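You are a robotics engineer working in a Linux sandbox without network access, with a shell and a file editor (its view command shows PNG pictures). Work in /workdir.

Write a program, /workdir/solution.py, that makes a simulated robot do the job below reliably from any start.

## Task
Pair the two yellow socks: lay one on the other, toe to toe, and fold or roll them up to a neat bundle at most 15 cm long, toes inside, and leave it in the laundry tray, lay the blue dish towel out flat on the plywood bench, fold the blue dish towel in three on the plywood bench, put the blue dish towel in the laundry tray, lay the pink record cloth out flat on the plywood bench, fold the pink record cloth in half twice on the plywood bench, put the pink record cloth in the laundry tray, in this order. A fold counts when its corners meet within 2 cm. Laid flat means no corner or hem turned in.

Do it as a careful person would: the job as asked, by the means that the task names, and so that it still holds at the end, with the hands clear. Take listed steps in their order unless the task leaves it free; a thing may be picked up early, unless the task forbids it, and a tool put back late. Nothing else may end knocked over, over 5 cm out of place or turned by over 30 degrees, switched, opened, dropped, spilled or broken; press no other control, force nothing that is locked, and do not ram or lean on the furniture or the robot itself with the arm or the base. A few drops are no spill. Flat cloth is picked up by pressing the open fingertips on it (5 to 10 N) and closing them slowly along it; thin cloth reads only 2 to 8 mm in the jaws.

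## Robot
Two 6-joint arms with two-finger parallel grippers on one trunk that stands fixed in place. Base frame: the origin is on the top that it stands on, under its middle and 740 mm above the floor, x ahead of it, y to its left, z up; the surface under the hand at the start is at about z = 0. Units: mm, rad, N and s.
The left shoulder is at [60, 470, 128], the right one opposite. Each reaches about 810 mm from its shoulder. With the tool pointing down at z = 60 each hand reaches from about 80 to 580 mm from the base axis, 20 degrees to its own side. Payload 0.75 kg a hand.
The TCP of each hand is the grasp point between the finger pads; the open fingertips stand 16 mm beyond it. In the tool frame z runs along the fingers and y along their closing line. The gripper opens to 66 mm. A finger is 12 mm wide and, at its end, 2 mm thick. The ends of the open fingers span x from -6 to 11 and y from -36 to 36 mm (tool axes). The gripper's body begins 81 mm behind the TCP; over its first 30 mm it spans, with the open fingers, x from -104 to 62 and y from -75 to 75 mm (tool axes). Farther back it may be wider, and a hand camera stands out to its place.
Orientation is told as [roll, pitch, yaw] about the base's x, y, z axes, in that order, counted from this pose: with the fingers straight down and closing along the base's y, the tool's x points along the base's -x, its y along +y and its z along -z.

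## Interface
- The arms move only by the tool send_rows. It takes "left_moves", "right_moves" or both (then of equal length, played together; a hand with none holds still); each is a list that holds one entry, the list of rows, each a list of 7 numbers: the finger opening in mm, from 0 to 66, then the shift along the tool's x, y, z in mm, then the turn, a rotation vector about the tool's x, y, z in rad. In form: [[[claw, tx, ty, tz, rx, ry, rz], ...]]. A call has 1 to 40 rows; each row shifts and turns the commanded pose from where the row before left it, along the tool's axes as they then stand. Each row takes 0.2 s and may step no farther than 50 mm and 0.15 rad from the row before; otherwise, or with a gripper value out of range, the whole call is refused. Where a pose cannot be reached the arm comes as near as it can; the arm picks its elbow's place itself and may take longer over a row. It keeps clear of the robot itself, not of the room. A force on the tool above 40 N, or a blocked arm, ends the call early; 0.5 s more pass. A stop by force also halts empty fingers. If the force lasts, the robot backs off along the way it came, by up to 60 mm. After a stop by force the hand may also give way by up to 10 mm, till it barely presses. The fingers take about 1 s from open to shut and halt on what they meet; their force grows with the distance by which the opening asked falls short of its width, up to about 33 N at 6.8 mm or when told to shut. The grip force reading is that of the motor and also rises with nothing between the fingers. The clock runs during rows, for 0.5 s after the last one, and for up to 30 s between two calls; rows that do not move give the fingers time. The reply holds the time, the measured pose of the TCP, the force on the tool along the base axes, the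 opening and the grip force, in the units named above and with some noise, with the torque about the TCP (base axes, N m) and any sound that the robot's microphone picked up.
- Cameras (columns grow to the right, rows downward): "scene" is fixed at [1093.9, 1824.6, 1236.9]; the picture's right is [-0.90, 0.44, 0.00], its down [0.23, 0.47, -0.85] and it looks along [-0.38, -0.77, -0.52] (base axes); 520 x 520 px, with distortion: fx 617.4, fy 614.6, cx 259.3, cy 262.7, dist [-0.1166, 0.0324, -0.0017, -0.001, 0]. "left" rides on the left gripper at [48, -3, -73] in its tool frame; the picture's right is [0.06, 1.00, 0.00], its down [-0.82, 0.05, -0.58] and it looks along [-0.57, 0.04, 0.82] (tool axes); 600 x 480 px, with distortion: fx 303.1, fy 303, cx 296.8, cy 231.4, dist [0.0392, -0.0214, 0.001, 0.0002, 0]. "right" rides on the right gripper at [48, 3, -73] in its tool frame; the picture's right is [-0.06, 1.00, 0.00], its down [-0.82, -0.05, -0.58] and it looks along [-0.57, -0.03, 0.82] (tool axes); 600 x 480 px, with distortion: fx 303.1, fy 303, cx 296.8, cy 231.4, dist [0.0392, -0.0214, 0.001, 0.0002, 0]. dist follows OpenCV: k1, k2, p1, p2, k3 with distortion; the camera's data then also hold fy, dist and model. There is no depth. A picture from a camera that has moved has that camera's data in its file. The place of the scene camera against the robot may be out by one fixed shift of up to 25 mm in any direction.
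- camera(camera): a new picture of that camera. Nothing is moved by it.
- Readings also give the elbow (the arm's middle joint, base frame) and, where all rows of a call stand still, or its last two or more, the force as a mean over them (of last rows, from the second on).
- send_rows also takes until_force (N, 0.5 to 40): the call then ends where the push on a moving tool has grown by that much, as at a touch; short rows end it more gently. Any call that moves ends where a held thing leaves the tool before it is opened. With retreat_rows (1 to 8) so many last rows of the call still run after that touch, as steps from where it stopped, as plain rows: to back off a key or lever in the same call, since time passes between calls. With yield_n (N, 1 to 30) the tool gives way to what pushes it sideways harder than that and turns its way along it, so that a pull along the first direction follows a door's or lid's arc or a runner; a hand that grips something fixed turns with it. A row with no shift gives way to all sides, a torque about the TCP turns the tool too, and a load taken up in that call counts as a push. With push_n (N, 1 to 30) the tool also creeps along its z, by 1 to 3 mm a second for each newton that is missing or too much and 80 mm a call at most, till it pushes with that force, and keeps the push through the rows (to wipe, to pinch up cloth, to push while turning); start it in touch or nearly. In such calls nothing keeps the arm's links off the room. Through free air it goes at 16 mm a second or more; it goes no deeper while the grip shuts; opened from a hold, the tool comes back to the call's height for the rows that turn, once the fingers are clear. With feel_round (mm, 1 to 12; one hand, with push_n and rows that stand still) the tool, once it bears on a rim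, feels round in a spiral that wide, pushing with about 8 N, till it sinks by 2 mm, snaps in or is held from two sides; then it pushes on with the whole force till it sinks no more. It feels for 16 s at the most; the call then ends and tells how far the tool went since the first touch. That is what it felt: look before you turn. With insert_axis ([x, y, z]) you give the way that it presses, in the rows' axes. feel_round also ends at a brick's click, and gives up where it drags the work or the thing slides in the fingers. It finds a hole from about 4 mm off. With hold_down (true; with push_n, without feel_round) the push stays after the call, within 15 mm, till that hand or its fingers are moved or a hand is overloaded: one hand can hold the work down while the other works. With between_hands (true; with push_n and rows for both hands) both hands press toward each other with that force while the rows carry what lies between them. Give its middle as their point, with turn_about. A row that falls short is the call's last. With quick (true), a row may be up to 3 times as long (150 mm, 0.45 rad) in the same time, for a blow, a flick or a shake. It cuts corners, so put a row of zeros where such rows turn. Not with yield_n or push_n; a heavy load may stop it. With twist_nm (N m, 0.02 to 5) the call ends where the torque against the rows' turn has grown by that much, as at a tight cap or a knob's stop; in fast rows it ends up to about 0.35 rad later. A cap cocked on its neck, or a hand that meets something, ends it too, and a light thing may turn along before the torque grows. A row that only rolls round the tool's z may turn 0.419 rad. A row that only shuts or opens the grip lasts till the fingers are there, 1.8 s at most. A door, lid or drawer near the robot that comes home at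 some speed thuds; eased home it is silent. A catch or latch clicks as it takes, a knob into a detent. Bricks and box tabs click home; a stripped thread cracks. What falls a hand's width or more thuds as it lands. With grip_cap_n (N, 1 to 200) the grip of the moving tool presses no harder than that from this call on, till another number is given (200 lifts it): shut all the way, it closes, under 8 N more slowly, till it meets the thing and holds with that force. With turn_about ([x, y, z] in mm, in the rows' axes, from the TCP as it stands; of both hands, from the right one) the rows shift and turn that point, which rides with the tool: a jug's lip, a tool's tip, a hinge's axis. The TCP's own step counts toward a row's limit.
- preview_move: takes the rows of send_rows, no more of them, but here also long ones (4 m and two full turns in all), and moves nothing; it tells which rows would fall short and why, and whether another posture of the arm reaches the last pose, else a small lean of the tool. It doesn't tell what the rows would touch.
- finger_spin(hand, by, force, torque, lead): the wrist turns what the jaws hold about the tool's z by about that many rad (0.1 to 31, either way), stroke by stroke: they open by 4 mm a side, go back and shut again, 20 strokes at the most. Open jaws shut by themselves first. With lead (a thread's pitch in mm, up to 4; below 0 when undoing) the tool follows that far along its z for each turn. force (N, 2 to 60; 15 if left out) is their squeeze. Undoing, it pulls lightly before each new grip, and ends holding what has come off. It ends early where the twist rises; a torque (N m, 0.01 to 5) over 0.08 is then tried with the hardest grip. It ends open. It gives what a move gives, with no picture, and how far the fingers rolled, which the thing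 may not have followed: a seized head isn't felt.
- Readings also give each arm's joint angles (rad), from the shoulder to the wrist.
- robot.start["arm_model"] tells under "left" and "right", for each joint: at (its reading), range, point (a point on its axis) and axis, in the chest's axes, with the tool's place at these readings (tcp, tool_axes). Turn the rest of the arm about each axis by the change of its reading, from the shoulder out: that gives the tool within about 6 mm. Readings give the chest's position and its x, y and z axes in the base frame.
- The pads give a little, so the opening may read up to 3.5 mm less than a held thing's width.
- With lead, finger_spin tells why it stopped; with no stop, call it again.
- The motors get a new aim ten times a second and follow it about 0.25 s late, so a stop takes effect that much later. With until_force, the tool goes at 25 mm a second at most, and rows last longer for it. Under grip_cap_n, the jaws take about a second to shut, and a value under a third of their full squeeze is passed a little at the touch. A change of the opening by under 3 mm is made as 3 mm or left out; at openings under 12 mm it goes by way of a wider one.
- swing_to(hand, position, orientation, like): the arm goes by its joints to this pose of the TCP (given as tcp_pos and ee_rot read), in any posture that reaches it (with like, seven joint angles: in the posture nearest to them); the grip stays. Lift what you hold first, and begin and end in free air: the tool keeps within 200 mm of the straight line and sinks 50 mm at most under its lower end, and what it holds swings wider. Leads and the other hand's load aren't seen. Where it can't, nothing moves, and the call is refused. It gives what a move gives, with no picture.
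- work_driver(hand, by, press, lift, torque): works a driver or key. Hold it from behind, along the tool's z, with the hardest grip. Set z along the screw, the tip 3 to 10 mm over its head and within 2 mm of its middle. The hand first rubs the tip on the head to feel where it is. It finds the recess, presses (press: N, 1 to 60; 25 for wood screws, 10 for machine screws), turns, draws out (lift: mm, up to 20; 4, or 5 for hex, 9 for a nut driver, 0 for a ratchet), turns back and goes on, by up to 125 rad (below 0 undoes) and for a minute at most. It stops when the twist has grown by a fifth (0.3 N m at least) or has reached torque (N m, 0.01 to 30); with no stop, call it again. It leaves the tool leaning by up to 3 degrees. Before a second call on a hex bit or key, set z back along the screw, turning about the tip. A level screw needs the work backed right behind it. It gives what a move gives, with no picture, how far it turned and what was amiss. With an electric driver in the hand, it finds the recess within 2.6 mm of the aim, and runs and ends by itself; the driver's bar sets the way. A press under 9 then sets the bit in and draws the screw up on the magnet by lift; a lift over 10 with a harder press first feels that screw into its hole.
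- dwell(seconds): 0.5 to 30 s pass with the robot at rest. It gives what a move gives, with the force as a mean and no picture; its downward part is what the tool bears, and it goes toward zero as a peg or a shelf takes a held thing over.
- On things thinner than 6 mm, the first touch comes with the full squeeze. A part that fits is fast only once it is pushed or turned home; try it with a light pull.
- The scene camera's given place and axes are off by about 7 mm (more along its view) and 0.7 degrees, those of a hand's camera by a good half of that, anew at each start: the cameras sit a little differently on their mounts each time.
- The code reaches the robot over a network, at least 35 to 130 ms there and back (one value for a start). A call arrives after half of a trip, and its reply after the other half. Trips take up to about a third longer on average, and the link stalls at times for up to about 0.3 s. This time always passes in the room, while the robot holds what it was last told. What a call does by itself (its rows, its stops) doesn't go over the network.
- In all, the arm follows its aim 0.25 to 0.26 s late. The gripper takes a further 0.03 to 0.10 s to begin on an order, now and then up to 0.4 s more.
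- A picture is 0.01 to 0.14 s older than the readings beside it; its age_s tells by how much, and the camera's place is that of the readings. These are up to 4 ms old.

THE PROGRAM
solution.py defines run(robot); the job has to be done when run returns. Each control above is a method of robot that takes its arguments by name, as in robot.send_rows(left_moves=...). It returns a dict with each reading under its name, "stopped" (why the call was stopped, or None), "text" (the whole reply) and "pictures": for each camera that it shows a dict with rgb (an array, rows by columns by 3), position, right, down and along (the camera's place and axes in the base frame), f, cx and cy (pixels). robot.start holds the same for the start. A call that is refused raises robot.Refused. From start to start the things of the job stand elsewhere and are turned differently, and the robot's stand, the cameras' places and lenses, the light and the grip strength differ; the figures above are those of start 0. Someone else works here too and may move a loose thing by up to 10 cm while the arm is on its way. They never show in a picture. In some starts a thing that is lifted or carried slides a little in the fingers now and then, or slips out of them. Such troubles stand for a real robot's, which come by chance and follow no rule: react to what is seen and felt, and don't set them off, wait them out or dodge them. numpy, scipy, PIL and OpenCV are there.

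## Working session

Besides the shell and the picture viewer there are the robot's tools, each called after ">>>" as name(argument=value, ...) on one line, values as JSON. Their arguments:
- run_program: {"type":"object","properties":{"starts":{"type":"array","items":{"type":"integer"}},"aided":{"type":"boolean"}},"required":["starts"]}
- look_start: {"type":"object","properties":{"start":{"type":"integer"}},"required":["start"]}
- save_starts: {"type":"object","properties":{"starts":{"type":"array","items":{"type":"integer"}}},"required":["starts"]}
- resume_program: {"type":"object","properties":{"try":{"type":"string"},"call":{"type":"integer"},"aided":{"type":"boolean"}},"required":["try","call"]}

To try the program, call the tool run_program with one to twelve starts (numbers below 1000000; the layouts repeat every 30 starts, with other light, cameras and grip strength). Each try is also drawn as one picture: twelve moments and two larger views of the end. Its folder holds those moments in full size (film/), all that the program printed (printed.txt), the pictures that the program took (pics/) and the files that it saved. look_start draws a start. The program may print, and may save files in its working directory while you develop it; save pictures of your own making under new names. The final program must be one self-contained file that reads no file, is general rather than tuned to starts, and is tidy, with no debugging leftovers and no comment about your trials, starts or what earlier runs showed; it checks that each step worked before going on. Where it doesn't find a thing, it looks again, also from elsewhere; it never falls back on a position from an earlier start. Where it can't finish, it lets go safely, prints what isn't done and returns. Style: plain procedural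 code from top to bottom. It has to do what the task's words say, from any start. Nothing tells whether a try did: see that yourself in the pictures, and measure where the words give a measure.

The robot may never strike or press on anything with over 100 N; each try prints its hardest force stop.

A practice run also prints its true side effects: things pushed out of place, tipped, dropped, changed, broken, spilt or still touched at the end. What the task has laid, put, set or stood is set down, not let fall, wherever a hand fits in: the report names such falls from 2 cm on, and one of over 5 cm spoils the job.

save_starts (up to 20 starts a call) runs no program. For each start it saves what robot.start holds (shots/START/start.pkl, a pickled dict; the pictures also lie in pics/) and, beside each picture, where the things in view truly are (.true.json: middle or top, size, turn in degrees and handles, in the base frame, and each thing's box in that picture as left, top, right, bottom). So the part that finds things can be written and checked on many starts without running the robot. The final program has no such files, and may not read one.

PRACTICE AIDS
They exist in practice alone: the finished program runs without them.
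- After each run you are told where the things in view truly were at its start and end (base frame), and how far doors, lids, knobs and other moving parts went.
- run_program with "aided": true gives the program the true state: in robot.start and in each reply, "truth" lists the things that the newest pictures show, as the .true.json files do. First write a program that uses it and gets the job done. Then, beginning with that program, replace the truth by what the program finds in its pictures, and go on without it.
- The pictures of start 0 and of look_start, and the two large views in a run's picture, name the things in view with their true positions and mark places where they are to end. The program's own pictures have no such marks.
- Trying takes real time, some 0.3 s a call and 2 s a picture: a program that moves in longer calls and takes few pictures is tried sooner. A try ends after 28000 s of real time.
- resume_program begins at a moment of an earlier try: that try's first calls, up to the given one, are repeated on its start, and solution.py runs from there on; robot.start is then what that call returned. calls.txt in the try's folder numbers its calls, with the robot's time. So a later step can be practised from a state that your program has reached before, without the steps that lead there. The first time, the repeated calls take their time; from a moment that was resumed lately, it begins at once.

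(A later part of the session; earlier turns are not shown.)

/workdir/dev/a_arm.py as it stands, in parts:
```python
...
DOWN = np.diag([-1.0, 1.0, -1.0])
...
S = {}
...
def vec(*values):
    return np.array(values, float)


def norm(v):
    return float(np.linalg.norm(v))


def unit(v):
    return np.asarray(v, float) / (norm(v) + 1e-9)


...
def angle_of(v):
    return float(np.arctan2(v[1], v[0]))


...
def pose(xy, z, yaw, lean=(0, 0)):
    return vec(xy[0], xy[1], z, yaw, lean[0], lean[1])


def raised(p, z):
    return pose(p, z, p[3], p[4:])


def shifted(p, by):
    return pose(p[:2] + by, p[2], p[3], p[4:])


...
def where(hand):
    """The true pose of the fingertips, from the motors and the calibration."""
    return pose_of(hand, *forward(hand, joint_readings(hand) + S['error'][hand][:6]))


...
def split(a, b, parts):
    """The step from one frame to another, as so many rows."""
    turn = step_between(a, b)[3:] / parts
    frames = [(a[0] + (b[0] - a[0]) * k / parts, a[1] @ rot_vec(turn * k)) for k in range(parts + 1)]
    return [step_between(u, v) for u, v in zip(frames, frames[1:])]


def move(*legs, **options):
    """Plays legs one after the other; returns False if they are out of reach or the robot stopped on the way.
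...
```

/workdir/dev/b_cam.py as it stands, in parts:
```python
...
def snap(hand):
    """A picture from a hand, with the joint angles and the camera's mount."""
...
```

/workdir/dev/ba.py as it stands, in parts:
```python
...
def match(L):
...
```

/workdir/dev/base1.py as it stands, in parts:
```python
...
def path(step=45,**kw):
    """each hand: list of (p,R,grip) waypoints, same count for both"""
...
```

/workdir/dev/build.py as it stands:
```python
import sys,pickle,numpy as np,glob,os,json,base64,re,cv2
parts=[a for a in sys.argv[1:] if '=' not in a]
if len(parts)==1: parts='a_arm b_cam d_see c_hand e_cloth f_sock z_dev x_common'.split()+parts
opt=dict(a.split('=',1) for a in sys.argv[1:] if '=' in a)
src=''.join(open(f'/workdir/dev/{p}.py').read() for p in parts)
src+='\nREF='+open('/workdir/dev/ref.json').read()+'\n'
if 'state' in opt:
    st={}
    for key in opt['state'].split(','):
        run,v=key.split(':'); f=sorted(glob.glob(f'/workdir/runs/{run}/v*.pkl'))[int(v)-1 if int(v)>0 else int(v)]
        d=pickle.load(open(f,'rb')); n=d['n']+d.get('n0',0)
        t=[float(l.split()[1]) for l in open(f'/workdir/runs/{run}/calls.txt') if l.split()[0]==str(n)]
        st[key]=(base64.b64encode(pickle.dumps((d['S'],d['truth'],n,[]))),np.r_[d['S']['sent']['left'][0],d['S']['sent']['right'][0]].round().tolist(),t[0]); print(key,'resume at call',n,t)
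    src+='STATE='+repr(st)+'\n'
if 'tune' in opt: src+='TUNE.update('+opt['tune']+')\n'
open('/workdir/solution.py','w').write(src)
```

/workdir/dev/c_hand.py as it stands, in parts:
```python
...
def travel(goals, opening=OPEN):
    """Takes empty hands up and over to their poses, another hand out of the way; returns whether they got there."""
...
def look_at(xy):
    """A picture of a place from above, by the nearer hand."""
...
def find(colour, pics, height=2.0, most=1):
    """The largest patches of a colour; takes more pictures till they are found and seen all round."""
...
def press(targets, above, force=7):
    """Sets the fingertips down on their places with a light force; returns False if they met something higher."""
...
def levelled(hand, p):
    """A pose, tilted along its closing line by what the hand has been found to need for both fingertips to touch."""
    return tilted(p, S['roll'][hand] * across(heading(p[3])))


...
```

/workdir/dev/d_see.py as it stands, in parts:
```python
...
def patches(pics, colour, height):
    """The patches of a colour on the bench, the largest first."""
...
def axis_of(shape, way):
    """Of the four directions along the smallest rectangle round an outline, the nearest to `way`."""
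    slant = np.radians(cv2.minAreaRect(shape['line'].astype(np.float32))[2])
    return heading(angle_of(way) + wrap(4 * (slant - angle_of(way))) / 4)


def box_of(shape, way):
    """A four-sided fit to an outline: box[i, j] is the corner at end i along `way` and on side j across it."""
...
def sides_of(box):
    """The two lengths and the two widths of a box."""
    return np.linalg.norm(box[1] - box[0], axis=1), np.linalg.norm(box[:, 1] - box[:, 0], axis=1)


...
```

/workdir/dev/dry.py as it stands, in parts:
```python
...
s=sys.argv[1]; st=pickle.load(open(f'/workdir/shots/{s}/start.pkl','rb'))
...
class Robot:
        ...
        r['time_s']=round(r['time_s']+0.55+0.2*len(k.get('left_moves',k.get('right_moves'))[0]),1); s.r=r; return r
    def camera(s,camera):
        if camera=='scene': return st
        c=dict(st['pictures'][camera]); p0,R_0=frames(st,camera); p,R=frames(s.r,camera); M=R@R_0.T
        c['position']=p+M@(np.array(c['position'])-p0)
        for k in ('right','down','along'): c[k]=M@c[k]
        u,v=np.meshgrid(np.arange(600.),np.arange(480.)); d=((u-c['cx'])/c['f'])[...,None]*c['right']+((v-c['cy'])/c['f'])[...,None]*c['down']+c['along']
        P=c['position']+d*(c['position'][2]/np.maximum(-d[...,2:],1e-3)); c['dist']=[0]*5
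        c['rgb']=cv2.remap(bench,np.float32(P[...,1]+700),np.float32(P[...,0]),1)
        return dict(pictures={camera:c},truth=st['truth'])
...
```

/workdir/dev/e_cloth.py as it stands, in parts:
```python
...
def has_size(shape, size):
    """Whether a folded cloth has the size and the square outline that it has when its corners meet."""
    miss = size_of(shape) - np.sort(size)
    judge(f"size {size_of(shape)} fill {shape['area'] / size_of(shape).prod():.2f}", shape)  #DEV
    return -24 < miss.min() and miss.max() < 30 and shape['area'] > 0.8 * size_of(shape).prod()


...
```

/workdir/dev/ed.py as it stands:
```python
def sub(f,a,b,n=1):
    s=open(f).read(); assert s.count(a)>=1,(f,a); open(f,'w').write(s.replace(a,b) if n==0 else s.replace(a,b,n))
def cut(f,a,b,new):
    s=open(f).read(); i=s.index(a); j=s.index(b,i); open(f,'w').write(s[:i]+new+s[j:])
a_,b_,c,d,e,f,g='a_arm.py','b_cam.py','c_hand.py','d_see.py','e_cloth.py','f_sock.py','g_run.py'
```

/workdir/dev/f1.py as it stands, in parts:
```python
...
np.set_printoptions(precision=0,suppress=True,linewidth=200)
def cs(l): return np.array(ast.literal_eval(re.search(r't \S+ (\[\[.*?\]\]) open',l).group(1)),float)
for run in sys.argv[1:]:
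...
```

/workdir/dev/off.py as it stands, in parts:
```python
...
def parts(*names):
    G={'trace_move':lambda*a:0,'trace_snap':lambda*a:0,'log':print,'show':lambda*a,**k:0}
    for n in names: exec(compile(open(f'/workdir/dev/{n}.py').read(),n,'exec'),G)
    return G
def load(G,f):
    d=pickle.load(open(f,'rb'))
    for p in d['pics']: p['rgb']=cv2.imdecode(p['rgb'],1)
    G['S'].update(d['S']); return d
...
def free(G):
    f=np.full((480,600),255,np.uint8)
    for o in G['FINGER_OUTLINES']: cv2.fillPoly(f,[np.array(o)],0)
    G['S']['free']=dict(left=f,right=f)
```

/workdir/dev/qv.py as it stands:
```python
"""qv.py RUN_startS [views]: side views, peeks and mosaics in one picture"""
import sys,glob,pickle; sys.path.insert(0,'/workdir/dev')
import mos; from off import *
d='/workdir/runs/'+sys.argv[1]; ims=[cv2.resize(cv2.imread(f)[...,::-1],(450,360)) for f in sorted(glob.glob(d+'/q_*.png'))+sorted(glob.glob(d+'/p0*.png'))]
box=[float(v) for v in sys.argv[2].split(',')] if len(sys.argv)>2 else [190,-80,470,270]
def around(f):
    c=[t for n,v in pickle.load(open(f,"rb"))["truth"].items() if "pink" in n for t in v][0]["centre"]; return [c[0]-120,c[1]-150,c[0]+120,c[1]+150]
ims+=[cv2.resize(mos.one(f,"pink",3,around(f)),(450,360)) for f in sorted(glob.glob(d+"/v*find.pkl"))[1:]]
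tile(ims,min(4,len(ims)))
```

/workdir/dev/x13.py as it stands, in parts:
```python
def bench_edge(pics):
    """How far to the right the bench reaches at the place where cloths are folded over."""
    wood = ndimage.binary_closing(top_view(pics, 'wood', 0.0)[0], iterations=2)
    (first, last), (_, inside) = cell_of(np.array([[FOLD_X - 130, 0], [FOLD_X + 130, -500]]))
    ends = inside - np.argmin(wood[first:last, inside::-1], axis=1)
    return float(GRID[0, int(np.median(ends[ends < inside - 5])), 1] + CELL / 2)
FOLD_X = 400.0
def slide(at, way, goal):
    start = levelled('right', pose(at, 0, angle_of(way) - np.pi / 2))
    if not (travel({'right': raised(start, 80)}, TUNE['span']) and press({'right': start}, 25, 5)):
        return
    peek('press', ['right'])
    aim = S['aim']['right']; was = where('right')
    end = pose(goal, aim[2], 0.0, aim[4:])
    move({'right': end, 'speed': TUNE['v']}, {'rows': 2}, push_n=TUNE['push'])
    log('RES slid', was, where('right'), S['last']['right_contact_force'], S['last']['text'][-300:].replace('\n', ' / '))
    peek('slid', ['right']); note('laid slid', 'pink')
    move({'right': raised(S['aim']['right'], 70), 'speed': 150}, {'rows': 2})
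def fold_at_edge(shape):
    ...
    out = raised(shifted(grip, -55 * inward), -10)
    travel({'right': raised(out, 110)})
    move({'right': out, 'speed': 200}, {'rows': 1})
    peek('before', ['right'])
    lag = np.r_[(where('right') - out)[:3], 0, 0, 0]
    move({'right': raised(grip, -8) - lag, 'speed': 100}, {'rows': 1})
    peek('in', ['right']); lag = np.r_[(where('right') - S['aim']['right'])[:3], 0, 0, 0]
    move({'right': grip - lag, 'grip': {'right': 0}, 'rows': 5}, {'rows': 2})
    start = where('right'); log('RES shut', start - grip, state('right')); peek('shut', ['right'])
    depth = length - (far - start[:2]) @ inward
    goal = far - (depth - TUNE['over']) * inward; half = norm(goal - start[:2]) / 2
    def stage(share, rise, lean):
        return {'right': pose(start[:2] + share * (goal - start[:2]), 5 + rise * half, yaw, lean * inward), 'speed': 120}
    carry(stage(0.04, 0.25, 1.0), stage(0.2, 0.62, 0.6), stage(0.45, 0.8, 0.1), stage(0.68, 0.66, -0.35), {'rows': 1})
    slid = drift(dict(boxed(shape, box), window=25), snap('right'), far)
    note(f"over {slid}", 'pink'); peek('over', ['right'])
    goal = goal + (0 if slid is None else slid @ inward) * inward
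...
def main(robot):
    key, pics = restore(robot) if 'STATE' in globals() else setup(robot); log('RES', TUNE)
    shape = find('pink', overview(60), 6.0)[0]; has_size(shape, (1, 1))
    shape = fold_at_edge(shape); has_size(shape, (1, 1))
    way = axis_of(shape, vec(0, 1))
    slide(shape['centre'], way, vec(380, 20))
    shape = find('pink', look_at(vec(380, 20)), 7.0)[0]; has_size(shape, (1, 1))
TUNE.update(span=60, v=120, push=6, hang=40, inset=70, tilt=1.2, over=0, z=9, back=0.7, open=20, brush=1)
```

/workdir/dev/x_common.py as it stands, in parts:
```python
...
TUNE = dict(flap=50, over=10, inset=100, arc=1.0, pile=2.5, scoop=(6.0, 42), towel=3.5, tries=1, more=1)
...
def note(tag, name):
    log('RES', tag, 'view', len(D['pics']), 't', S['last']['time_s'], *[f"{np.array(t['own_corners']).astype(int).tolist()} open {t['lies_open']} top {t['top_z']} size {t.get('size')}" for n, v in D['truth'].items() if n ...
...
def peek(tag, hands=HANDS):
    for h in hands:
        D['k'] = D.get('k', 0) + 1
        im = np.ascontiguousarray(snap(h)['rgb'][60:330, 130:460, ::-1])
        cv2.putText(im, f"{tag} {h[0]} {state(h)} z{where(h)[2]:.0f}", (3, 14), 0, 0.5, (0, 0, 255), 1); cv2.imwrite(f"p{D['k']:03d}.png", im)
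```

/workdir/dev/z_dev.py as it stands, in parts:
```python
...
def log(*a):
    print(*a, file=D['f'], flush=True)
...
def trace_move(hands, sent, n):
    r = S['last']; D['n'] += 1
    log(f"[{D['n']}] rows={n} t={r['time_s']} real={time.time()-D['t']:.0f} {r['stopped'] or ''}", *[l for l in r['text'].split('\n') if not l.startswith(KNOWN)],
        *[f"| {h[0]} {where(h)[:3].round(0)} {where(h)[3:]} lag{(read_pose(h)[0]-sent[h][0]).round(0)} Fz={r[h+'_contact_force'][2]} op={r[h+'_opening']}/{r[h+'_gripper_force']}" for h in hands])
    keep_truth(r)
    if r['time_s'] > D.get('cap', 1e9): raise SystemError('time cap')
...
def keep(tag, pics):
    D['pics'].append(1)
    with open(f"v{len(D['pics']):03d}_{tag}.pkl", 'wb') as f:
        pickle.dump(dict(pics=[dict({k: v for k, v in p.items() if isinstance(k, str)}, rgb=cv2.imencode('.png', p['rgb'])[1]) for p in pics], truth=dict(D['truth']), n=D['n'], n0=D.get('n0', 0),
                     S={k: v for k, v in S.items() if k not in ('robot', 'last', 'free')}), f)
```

View /workdir/pics/v.png

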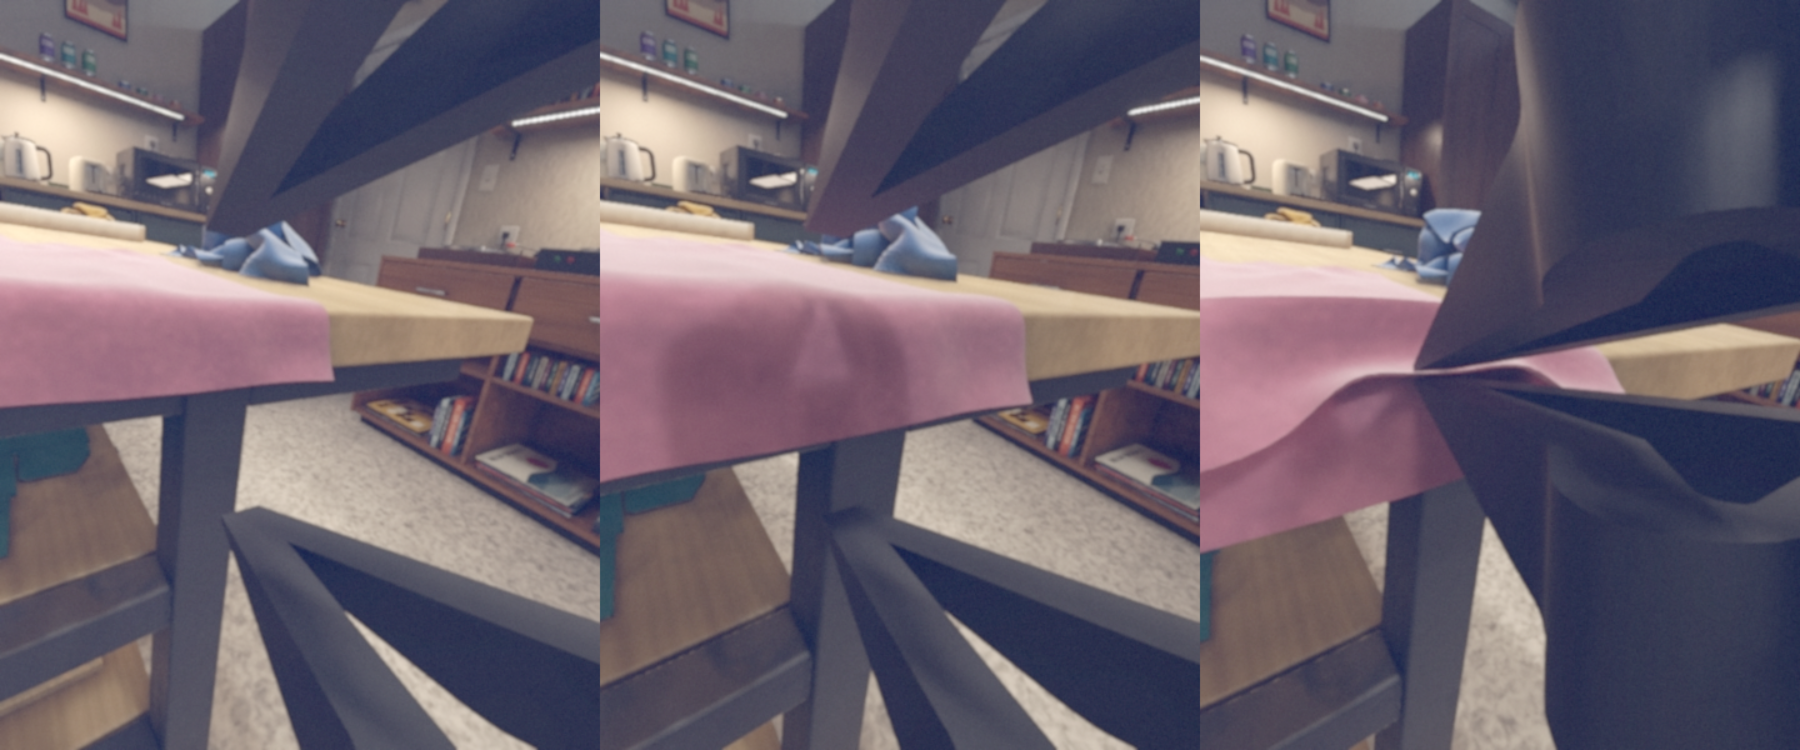

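```bash
cd /workdir/dev; python3 - <<'EOF'
from ed import *
x='x13.py'
cut(x,"def slide(","    start = where('right'); log","""def resync(hand):
    tcp, axes = S['sent'][hand]
    S['last'] = S['robot'].swing_to(hand=hand, position=tcp.tolist(), orientation=Rotation.from_matrix(axes @ DOWN).as_euler('xyz').tolist(), like=list(S['last'][hand + '_joint angles']))
    trace_move([hand], S['sent'], 0)
def slide(at, way, goal):
    start = levelled('right', pose(at, 0, angle_of(way) - np.pi / 2))
    if not (travel({'right': raised(start, 80)}, TUNE['span']) and press({'right': start}, 25, 5)):
        return
    aim = S['aim']['right']; was = where('right')
    end = pose(goal, aim[2], 0.0, aim[4:])
    move({'right': end, 'speed': TUNE['v']}, {'rows': 1}, push_n=TUNE['push'])
    miss = goal + was[:2] - at - where('right')[:2]
    move({'right': shifted(end, miss)}, {'rows': 1}, push_n=TUNE['push'])
    log('RES slid', was - start, miss, where('right')[:2] - goal, S['last']['right_contact_force'])
    snap('right'); note('laid slid', 'pink')
    move({'right': raised(S['aim']['right'], 80), 'speed': 150}); resync('right')
def feel_edge(edge):
    out = pose((FOLD_X, edge - 25), 9, 0.0, (0, TUNE['tilt']))
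    travel({'right': raised(out, 110)}, 50)
    move({'right': out, 'speed': 200}, {'right': shifted(out, vec(0, 10)), 'speed': 50})
    move({'right': shifted(out, vec(0, 50)), 'speed': 25}, until_force=4)
    p = where('right'); log('RES felt', p, S['last']['right_contact_force'], S['last']['stopped']); peek('felt', ['right'])
    move({'right': shifted(S['aim']['right'], vec(0, -25))}, {'right': raised(out, 110), 'speed': 300})
    return p[1] - 25 * np.cos(TUNE['tilt'])
def fold_at_edge(shape):
    seen = bench_edge(look_at(vec(FOLD_X, -500))); edge = feel_edge(seen); log('RES edge', seen, edge)
    box = box_of(shape, vec(0, 1)); inward = unit((box[1] - box[0]).sum(0)); length = sides_of(box)[0].mean()
    slide(box[0].mean(0) + 90 * inward, inward, vec(FOLD_X, edge - TUNE['hang'] + 90))
    pics = look_at(vec(FOLD_X, -440))
    shape = patches(pics, 'pink', 4.0)[0]; keep('find', pics); edge2 = bench_edge(pics)
    box = box_of(shape, vec(0, 1)); inward = unit((box[1] - box[0]).sum(0))
    near, far = box[:, 0] + TUNE['inset'] * unit((box[:, 1] - box[:, 0]).sum(0))
    note(f"fold {box.reshape(4, 2).round(0).tolist()} here {edge2} {length:.0f}", 'pink')
    tips = far - inward * (far[1] - edge + TUNE['gap']) / inward[1]
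    depth = length - norm(far - tips); yaw = angle_of(inward) - np.pi / 2
    log('RES depth', depth, tips)
    grip = pose(tips, 3, yaw, TUNE['tilt'] * inward)
    under = raised(shifted(grip, 25 * np.cos(TUNE['tilt']) * inward), 1)
    out = raised(shifted(under, -40 * inward), -4)
    travel({'right': raised(out, 110)}, 50)
    move({'right': out, 'speed': 200}, {'right': shifted(out, 10 * inward), 'speed': 50}, {'rows': 1})
    peek('before', ['right'])
    lag = np.r_[(where('right') - S['aim']['right'])[:3], 0, 0, 0]
    move({'right': under - lag, 'speed': 80}, {'rows': 1}); log('RES under', where('right') - under)
    peek('in', ['right']); lag = np.r_[(where('right') - S['aim']['right'])[:3], 0, 0, 0]
    move({'right': grip - lag, 'grip': {'right': 0}, 'rows': 5}, {'rows': 2})
""")
sub(x,"""    way = axis_of(shape, vec(0, 1))
    slide(shape['centre'], way, vec(380, 20))
    shape = find('pink', look_at(vec(380, 20)), 7.0)[0]; has_size(shape, (1, 1))
""","")
sub(x,"hang=40, inset=70, tilt=1.2","hang=26, gap=3, inset=70, tilt=1.35")
sub('dry.py',"    def camera(s,camera):","    def swing_to(s,**k): return s.r\n    def camera(s,camera):")
EOF
python3 build.py x13 && python3 dry.py 0 edge; grep RES /tmp/dry/log.txt | cut -c1-100 | tail -4; python3 build.py x13 state=028_start126:16
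```

```text
RES down {'right': array([ 0.,  0., -3.])}
RES laid [ 394.   -391.02] view 0 t 41.3 [[416, -369, 1], [390, -295, 1], [405, -178, 1], [388, -298
RES size [128. 258.] fill 1.01 sides [[128.0, 128.0], [256.0, 256.0]] off [[-46, -37], [56, 37], [-5
RES end wall 19:54:37
028_start126:16 resume at call 115 [150.9]
```

>>> resume_program(try="028_start126", call=115, aided=true)

```text
start 126: the program ran to its end; ended at 192 s after 39 calls; force stops 0; side effects: none; picture: runs/036_start126/film.png
truly, at the start (base frame, mm): wash tray top [464.0, 410.0, 4.0], turned 85.0 degrees; yellow sock middle [526.0, 46.0, 3.0], its own corners (two of the hem, then the upper outer ends) [[635.0, 196.0, 6.0], [452.0, 85.0, 2.0], [464.0, -139.0, 3.0], [539.0, -130.0, 6.0]], the middle of its top edge [548.0, 67.0, 2.0], 100% lying open; yellow sock middle [158.0, 211.0, 14.0], its own corners (two of the hem, then the upper outer ends) [[106.0, 230.0, 7.0], [214.0, 196.0, 1.0], [221.0, 246.0, 2.0], [221.0, 182.0, 13.0]], the middle of its top edge [129.0, 195.0, 22.0], 38% lying open; blue dish towel middle [578.0, -303.0, 24.0], its own corners [[550.0, -447.0, 1.0], [510.0, -336.0, 1.0], [518.0, -180.0, 1.0], [544.0, -315.0, 45.0]], 21% lying open; plywood bench top [310.0, 50.0, 0.0], turned 90.0 degrees; pink record cloth middle [339.0, -301.0, 15.0], its own corners [[437.0, -355.0, 1.0], [380.0, -302.0, 1.0], [311.0, -188.0, 1.0], [304.0, -273.0, 19.0]], 33% lying open; laundry tray middle [464.0, 410.0, 18.0], turned 85.0 degrees
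truly, at the end (base frame, mm): wash tray top [464.0, 410.0, 4.0], turned 85.0 degrees; yellow sock middle [567.0, 470.0, 17.0], its own corners (two of the hem, then the upper outer ends) [[577.0, 498.0, 5.0], [523.0, 433.0, 5.0], [580.0, 470.0, 6.0], [611.0, 460.0, 6.0]], the middle of its top edge [586.0, 451.0, 50.0], 37% lying open; yellow sock middle [553.0, 494.0, 35.0], its own corners (two of the hem, then the upper outer ends) [[501.0, 481.0, 12.0], [587.0, 516.0, 17.0], [538.0, 520.0, 14.0], [591.0, 533.0, 22.0]], the middle of its top edge [556.0, 467.0, 35.0], 30% lying open; blue dish towel middle [578.0, -303.0, 24.0], its own corners [[550.0, -447.0, 1.0], [510.0, -336.0, 1.0], [518.0, -180.0, 1.0], [544.0, -315.0, 45.0]], 21% lying open; plywood bench top [310.0, 50.0, 0.0], turned 90.0 degrees; pink record cloth middle [411.0, -361.0, 4.0], its own corners [[347.0, -304.0, 1.0], [348.0, -306.0, 2.0], [353.0, -292.0, 1.0], [361.0, -299.0, 8.0]], 27% lying open; laundry tray middle [464.0, 410.0, 18.0], turned 85.0 degrees
truly, parts that move: teal mailer left inner wall turns from 90 (shut) to 0 (open) degrees: 0 at the start, 0 to 0 on the way, 0 at the end; teal mailer left wall top turns from 90 (shut) to 0 (open) degrees: 0 at the start, 0 to 0 on the way, 0 at the end; teal mailer left front ear turns from 90 (shut) to 0 (open) degrees: -0 at the start, -0 to -0 on the way, -0 at the end; teal mailer left outer wall turns from 90 (shut) to 0 (open) degrees: -0 at the start, -0 to -0 on the way, -0 at the end; teal mailer front wall turns from 90 (shut) to 0 (open) degrees: 0 at the start, 0 to 0 on the way, 0 at the end
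```

```bash
cd /workdir/dev; R=$(ls -d ../runs/*_start126 | tail -1); echo $R; grep -v '^\[.*cam ' $R/log.txt | sed -E 's/real=[0-9]+//' | grep -E 'RES|rows=0|stop' | cut -c1-300 | tail -n +3; python3 qv.py $(basename $R)
```

```text
../runs/036_start126
RES size [133.31 268.3 ] fill 0.99 sides [[129.0, 133.0], [267.0, 263.0]] off [[9, -2], [14, -5], [8, 0], [10, 3]] view 3 t 154.4 [[226, 183, 2], [231, 180, 11], [229, -82, 10], [231, -79, 1]] open 0.51 top 11.0 size None
[10] rows=8 t=160.2  stopped in row 4 (right hand): the force on the tool changed by as much as was asked; the commanded pose now lies on the row's line, as far along as the tool got stopped in row 4 (right hand): the force on the tool changed by as much as was asked; the commanded pose now lies on 
RES felt [ 398.46 -554.22   -0.85   -0.01   -0.      1.39] [-2.2, 2.5, -0.7] stopped in row 4 (right hand): the force on the tool changed by as much as was asked; the commanded pose now lies on the row's line, as far along as the tool got
RES edge -553.0 -559.6936908860108
RES slid [ 2.31 -1.18  0.99  0.    0.03 -0.  ] [0.51 0.17] [ 2.49 -1.42] [-6.8, 1.3, 9.1]
RES laid slid view 4 t 171.6 [[347, -313, 2], [351, -316, 11], [347, -578, -10], [350, -569, -16]] open 0.51 top 11.0 size None
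[20] rows=0 t=173.7   | r [ 397. -498.   73.] [ 0.   -0.02 -0.  ] lag[-3. -2. -7.] Fz=-0.9 op=58.8/0.1
RES fold [[463.0, -568.0], [333.0, -565.0], [467.0, -316.0], [337.0, -316.0]] here -553.0 265 view 6 t 175.2 [[347, -313, 2], [351, -316, 11], [346, -576, -14], [349, -566, -19]] open 0.51 top 11.0 size None
RES depth 17.028569588872045 [ 392.84 -562.69]
RES under [-2.63  2.64 -7.46 -0.02 -0.02  0.02]
RES shut [-0.82  3.65 -0.91 -0.02 -0.01  0.02] 2.2/23.2
RES over [ 0. -6.] view 6 t 185.7 [[346, -321, 1], [350, -324, 11], [352, -378, 91], [363, -411, 103]] open 0.28 top 103.0 size None
RES down {'right': array([-0., -2.,  3.])}
RES laid [ 396.42 -341.68] view 6 t 190.8 [[347, -304, 1], [348, -306, 2], [353, -292, 1], [361, -299, 8]] open 0.27 top 16.0 size None
RES size [133.28 136.  ] fill 0.98 sides [[130.0, 130.0], [134.0, 131.0]] off [[9, -9], [10, -11], [15, 3], [23, -4]] view 8 t 192.4 [[347, -304, 1], [348, -306, 2], [353, -292, 1], [361, -299, 8]] open 0.27 top 16.0 size None
RES end wall 19:57:21
```

View /workdir/pics/v.png

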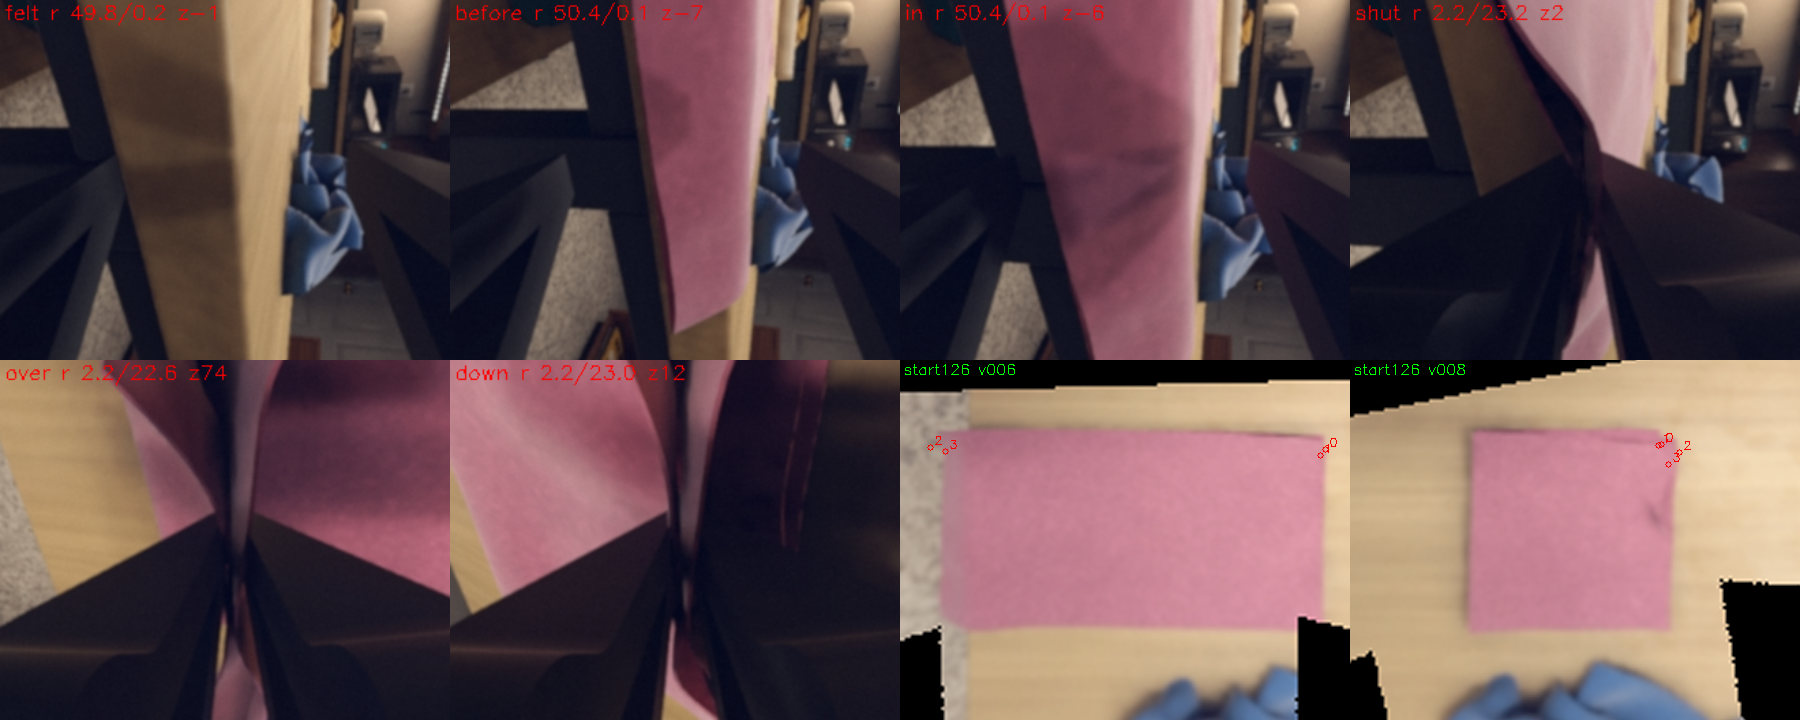

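```bash
cd /workdir/dev; cat > t24.py <<'EOF'
import sys,glob,re,pickle; sys.path.insert(0,'/workdir/dev')
from off import *
G=parts('a_arm','b_cam','d_see'); globals().update({k:v for k,v in G.items() if not k.startswith('__')})
out=[]
def diff(b): return norm(b[0]-b[3])-norm(b[1]-b[2])
for d in sorted(glob.glob('/workdir/runs/02[678]_start*')):
    L=[l for l in open(d+'/log.txt') if l.startswith('RES')]
    for i,l in enumerate(L):
        m=re.match(r'RES flatten \d+ share (\S+) view (\d+)',l)
        if m and float(m.group(1))>0.9 and L[i+1].strip().endswith('[]'):
            f=glob.glob(d+f'/v{int(m.group(2)):03d}_*.pkl')[0]; dd=load(G,f); free(G)
            c=np.array(eval(re.search(r't \S+ (\[\[.*?\]\]) open',l).group(1)),float)
            col='blue' if norm(c[0]-c[2])>430 else 'pink'
            res=[]
            for pics in (dd['pics'],dd['pics'][:1],dd['pics'][1:2]):
                s=patches(pics,col,2.0)[0]; b=box_of(s,vec(1,0)).reshape(4,2); res.append((diff(b),(~s['seen']).mean()))
                if len(res)==1: t=c[[int(np.linalg.norm(c[:,:2]-q,axis=1).argmin()) for q in b]]
            own=norm((c[0]-c[2])[:2])-norm((c[1]-c[3])[:2])
            print(d.split('/')[-1],col,'true %4.0f own %4.0f'%(diff(t[:,:2]),own),'zmax %2.0f'%c[:,2].max(),' '.join('%4.0f(%.2f)'%r for r in res),len(dd['pics']))
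            out.append([diff(t[:,:2])]+[r[0] for r in res])
o=np.array(out); print(np.std(o[:,1:]-o[:,:1],0), np.std(o[:,0]))
EOF
python3 t24.py
```

```text
026_start61 pink true   18 own   18 zmax 18    9(0.00)  -50(0.27)   66(0.28) 2
026_start66 blue true    9 own    9 zmax 14   -5(0.00)  -92(0.37)  256(0.33) 4
026_start67 pink true   -6 own   -6 zmax 11   -5(0.00) -127(0.21)  -34(0.26) 3
026_start71 pink true    2 own    2 zmax  8    4(0.00)  -11(0.17)  109(0.20) 3
026_start72 pink true   15 own   15 zmax 15    3(0.00) -246(0.22)  222(0.29) 3
026_start74 blue true  -10 own   10 zmax 12    6(0.00) -141(0.31)  221(0.36) 4
026_start80 pink true   38 own   38 zmax  7   19(0.00) -234(0.22) -126(0.27) 2
026_start83 pink true    6 own    6 zmax  9   -1(0.00)  -98(0.23)  -38(0.26) 3
026_start84 pink true  -27 own   27 zmax 15  -23(0.00)   71(0.24)  -92(0.28) 3
027_start100 blue true   27 own   27 zmax  1    3(0.00)  -12(0.35)   68(0.37) 4
027_start101 pink true   10 own   10 zmax 14   10(0.00)  104(0.23)  -57(0.26) 3
027_start101 blue true  -12 own   12 zmax 20   -8(0.00) -181(0.33)  158(0.36) 4
027_start106 pink true    8 own    8 zmax 12   -4(0.00) -163(0.23)  -35(0.27) 3
027_start106 blue true   20 own   20 zmax  6    8(0.00)  -78(0.33)  204(0.32) 4
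027_start109 blue true   -9 own    9 zmax 10  -12(0.00)   99(0.28)  346(0.44) 4
027_start109 blue true    1 own   -1 zmax 15   11(0.00)   -4(0.33)  182(0.38) 4
027_start110 pink true  -37 own   37 zmax  4    2(0.00)  -81(0.19)  113(0.24) 3
027_start113 pink true   15 own   15 zmax 20    3(0.00)   97(0.23)  -65(0.25) 3
027_start114 pink true   29 own   29 zmax 17   19(0.00)   58(0.24) -128(0.26) 3
027_start114 blue true   15 own   15 zmax  7    8(0.00)  -86(0.35)  222(0.33) 4
027_start117 pink true    1 own   -1 zmax 12   -7(0.00) -167(0.20)  -42(0.28) 3
027_start117 blue true   20 own   20 zmax 16    7(0.00)  -69(0.35)  276(0.33) 4
027_start93 pink true   10 own   10 zmax 18   11(0.00)  101(0.24)   92(0.27) 3
027_start93 blue true   -3 own   -3 zmax 12   -2(0.00) -105(0.34)  240(0.36) 4
027_start96 blue true    5 own    5 zmax  2    5(0.00) -129(0.35)  283(0.34) 4
027_start98 pink true    4 own    4 zmax  8    1(0.00)   89(0.25)   36(0.27) 2
027_start98 blue true   -0 own    0 zmax 12   -1(0.00)  -26(0.36)   91(0.35) 4
028_start109 blue true   22 own   22 zmax 12   -6(0.00) -117(0.32)  175(0.37) 4
028_start110 pink true    7 own    7 zmax 11   11(0.00) -153(0.19)   -5(0.27) 3
028_start123 pink true   14 own   14 zmax 13   19(0.00) -276(0.28) -142(0.30) 2
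028_start123 pink true  -10 own   10 zmax  9  -11(0.00)  103(0.23)  282(0.29) 3
028_start126 pink true    6 own    6 zmax 11    1(0.00) -210(0.20)  -43(0.27) 2
028_start126 blue true   14 own   14 zmax 13   16(0.00)  -52(0.34)  223(0.35) 4
028_start128 pink true   -6 own   -6 zmax 12   -8(0.00)   72(0.24) -2802(0.27) 3
028_start130 pink true   20 own   20 zmax 11   24(0.00) -130(0.23)  -54(0.26) 3
028_start130 blue true  -11 own   11 zmax 11  -18(0.00)  138(0.28)  222(0.45) 4
028_start130 blue true   -5 own    5 zmax  4   -7(0.00) -140(0.37)  211(0.33) 4
028_start131 pink true   15 own   15 zmax 19   11(0.00)   24(0.20)   54(0.16) 3
028_start131 blue true    7 own    7 zmax 12   -0(0.00)  -64(0.33)  212(0.34) 4
028_start134 pink true   43 own   43 zmax  9   26(0.00)  114(0.26)   74(0.26) 2
028_start136 pink true  -15 own   15 zmax  9  -14(0.00) -239(0.22)  -46(0.28) 3
028_start136 blue true  -16 own   16 zmax 10  -16(0.00) -206(0.34)  210(0.34) 3
028_start143 pink true   12 own   12 zmax 11    7(0.00) 1639(0.22)  -25(0.28) 3
028_start143 blue true    4 own    4 zmax 11    7(0.00)  -92(0.34)  201(0.35) 4
028_start144 pink true   20 own   20 zmax  6   11(0.00)   84(0.24)  -25(0.25) 3
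028_start147 pink true   30 own   30 zmax 16   27(0.01)   60(0.30)  313(0.25) 2
[ 10.55630963 271.34953929 443.20572466] 15.801183636582207
```

```bash
cd /workdir/dev; python3 - <<'EOF'
s=open('t24.py').read()
a=s.index("            for pics in"); b=s.index("o=np.array")
s=s[:a]+"""            s=patches(dd['pics'],col,2.0)[0]; b=box_of(s,vec(1,0)).reshape(4,2); t=c[[int(np.linalg.norm(c[:,:2]-q,axis=1).argmin()) for q in b]]
            e=np.ptp(s['line']@unit(b[0]-b[3]))-np.ptp(s['line']@unit(b[1]-b[2]))
            out.append([diff(t[:,:2]),diff(b),e]); print(d.split('/')[-1][:3]+d.split('start')[1],col[0],np.round(out[-1]).astype(int),end='; ')
o=np.array(out); print('\\n',np.std(o[:,1:]-o[:,:1],0), np.std(o[:,0]), np.linalg.lstsq(o[:,1:],o[:,0],rcond=None)[:2])
"""
open('t25.py','w').write(s)
EOF
python3 t25.py
```

```text
02661 p [18  9 16]; 02666 b [ 9 -5 -2]; 02667 p [-6 -5 -7]; 02671 p [2 4 6]; 02672 p [15  3 10]; 02674 b [-10   6  -2]; 02680 p [38 19 21]; 02683 p [ 6 -1  3]; 02684 p [-27 -23 -20]; 027100 b [27  3  9]; 027101 p [10 10  6]; 027101 b [-12  -8  -5]; 027106 p [ 8 -4  6]; 027106 b [20  8  8]; 027109 b [ -9 -12  -5]; 027109 b [ 1 11 12]; 027110 p [-37   2 -19]; 027113 p [15  3 16]; 027114 p [29 19 28]; 027114 b [15  8 23]; 027117 p [ 1 -7 -2]; 027117 b [20  7 12]; 02793 p [10 11  6]; 02793 b [-3 -2 -2]; 02796 b [5 5 1]; 02798 p [4 1 1]; 02798 b [ 0 -1  0]; 028109 b [22 -6 15]; 028110 p [ 7 11  9]; 028123 p [14 19 17]; 028123 p [-10 -11  -9]; 028126 p [6 1 3]; 028126 b [14 16 14]; 028128 p [-6 -8 -9]; 028130 p [20 24 20]; 028130 b [-11 -18 -22]; 028130 b [-5 -7 -5]; 028131 p [15 11 11]; 028131 b [7 0 5]; 028134 p [43 26 27]; 028136 p [-15 -14 -13]; 028136 b [-16 -16 -11]; 028143 p [12  7  6]; 028143 b [ 4  7 -3]; 028144 p [20 11 12]; 028147 p [30 27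 32]; 
 [10.55630963  6.99448869] 15.801183636582207 (array([-0.13937673,  1.28642349]), array([2090.42363929]))
```

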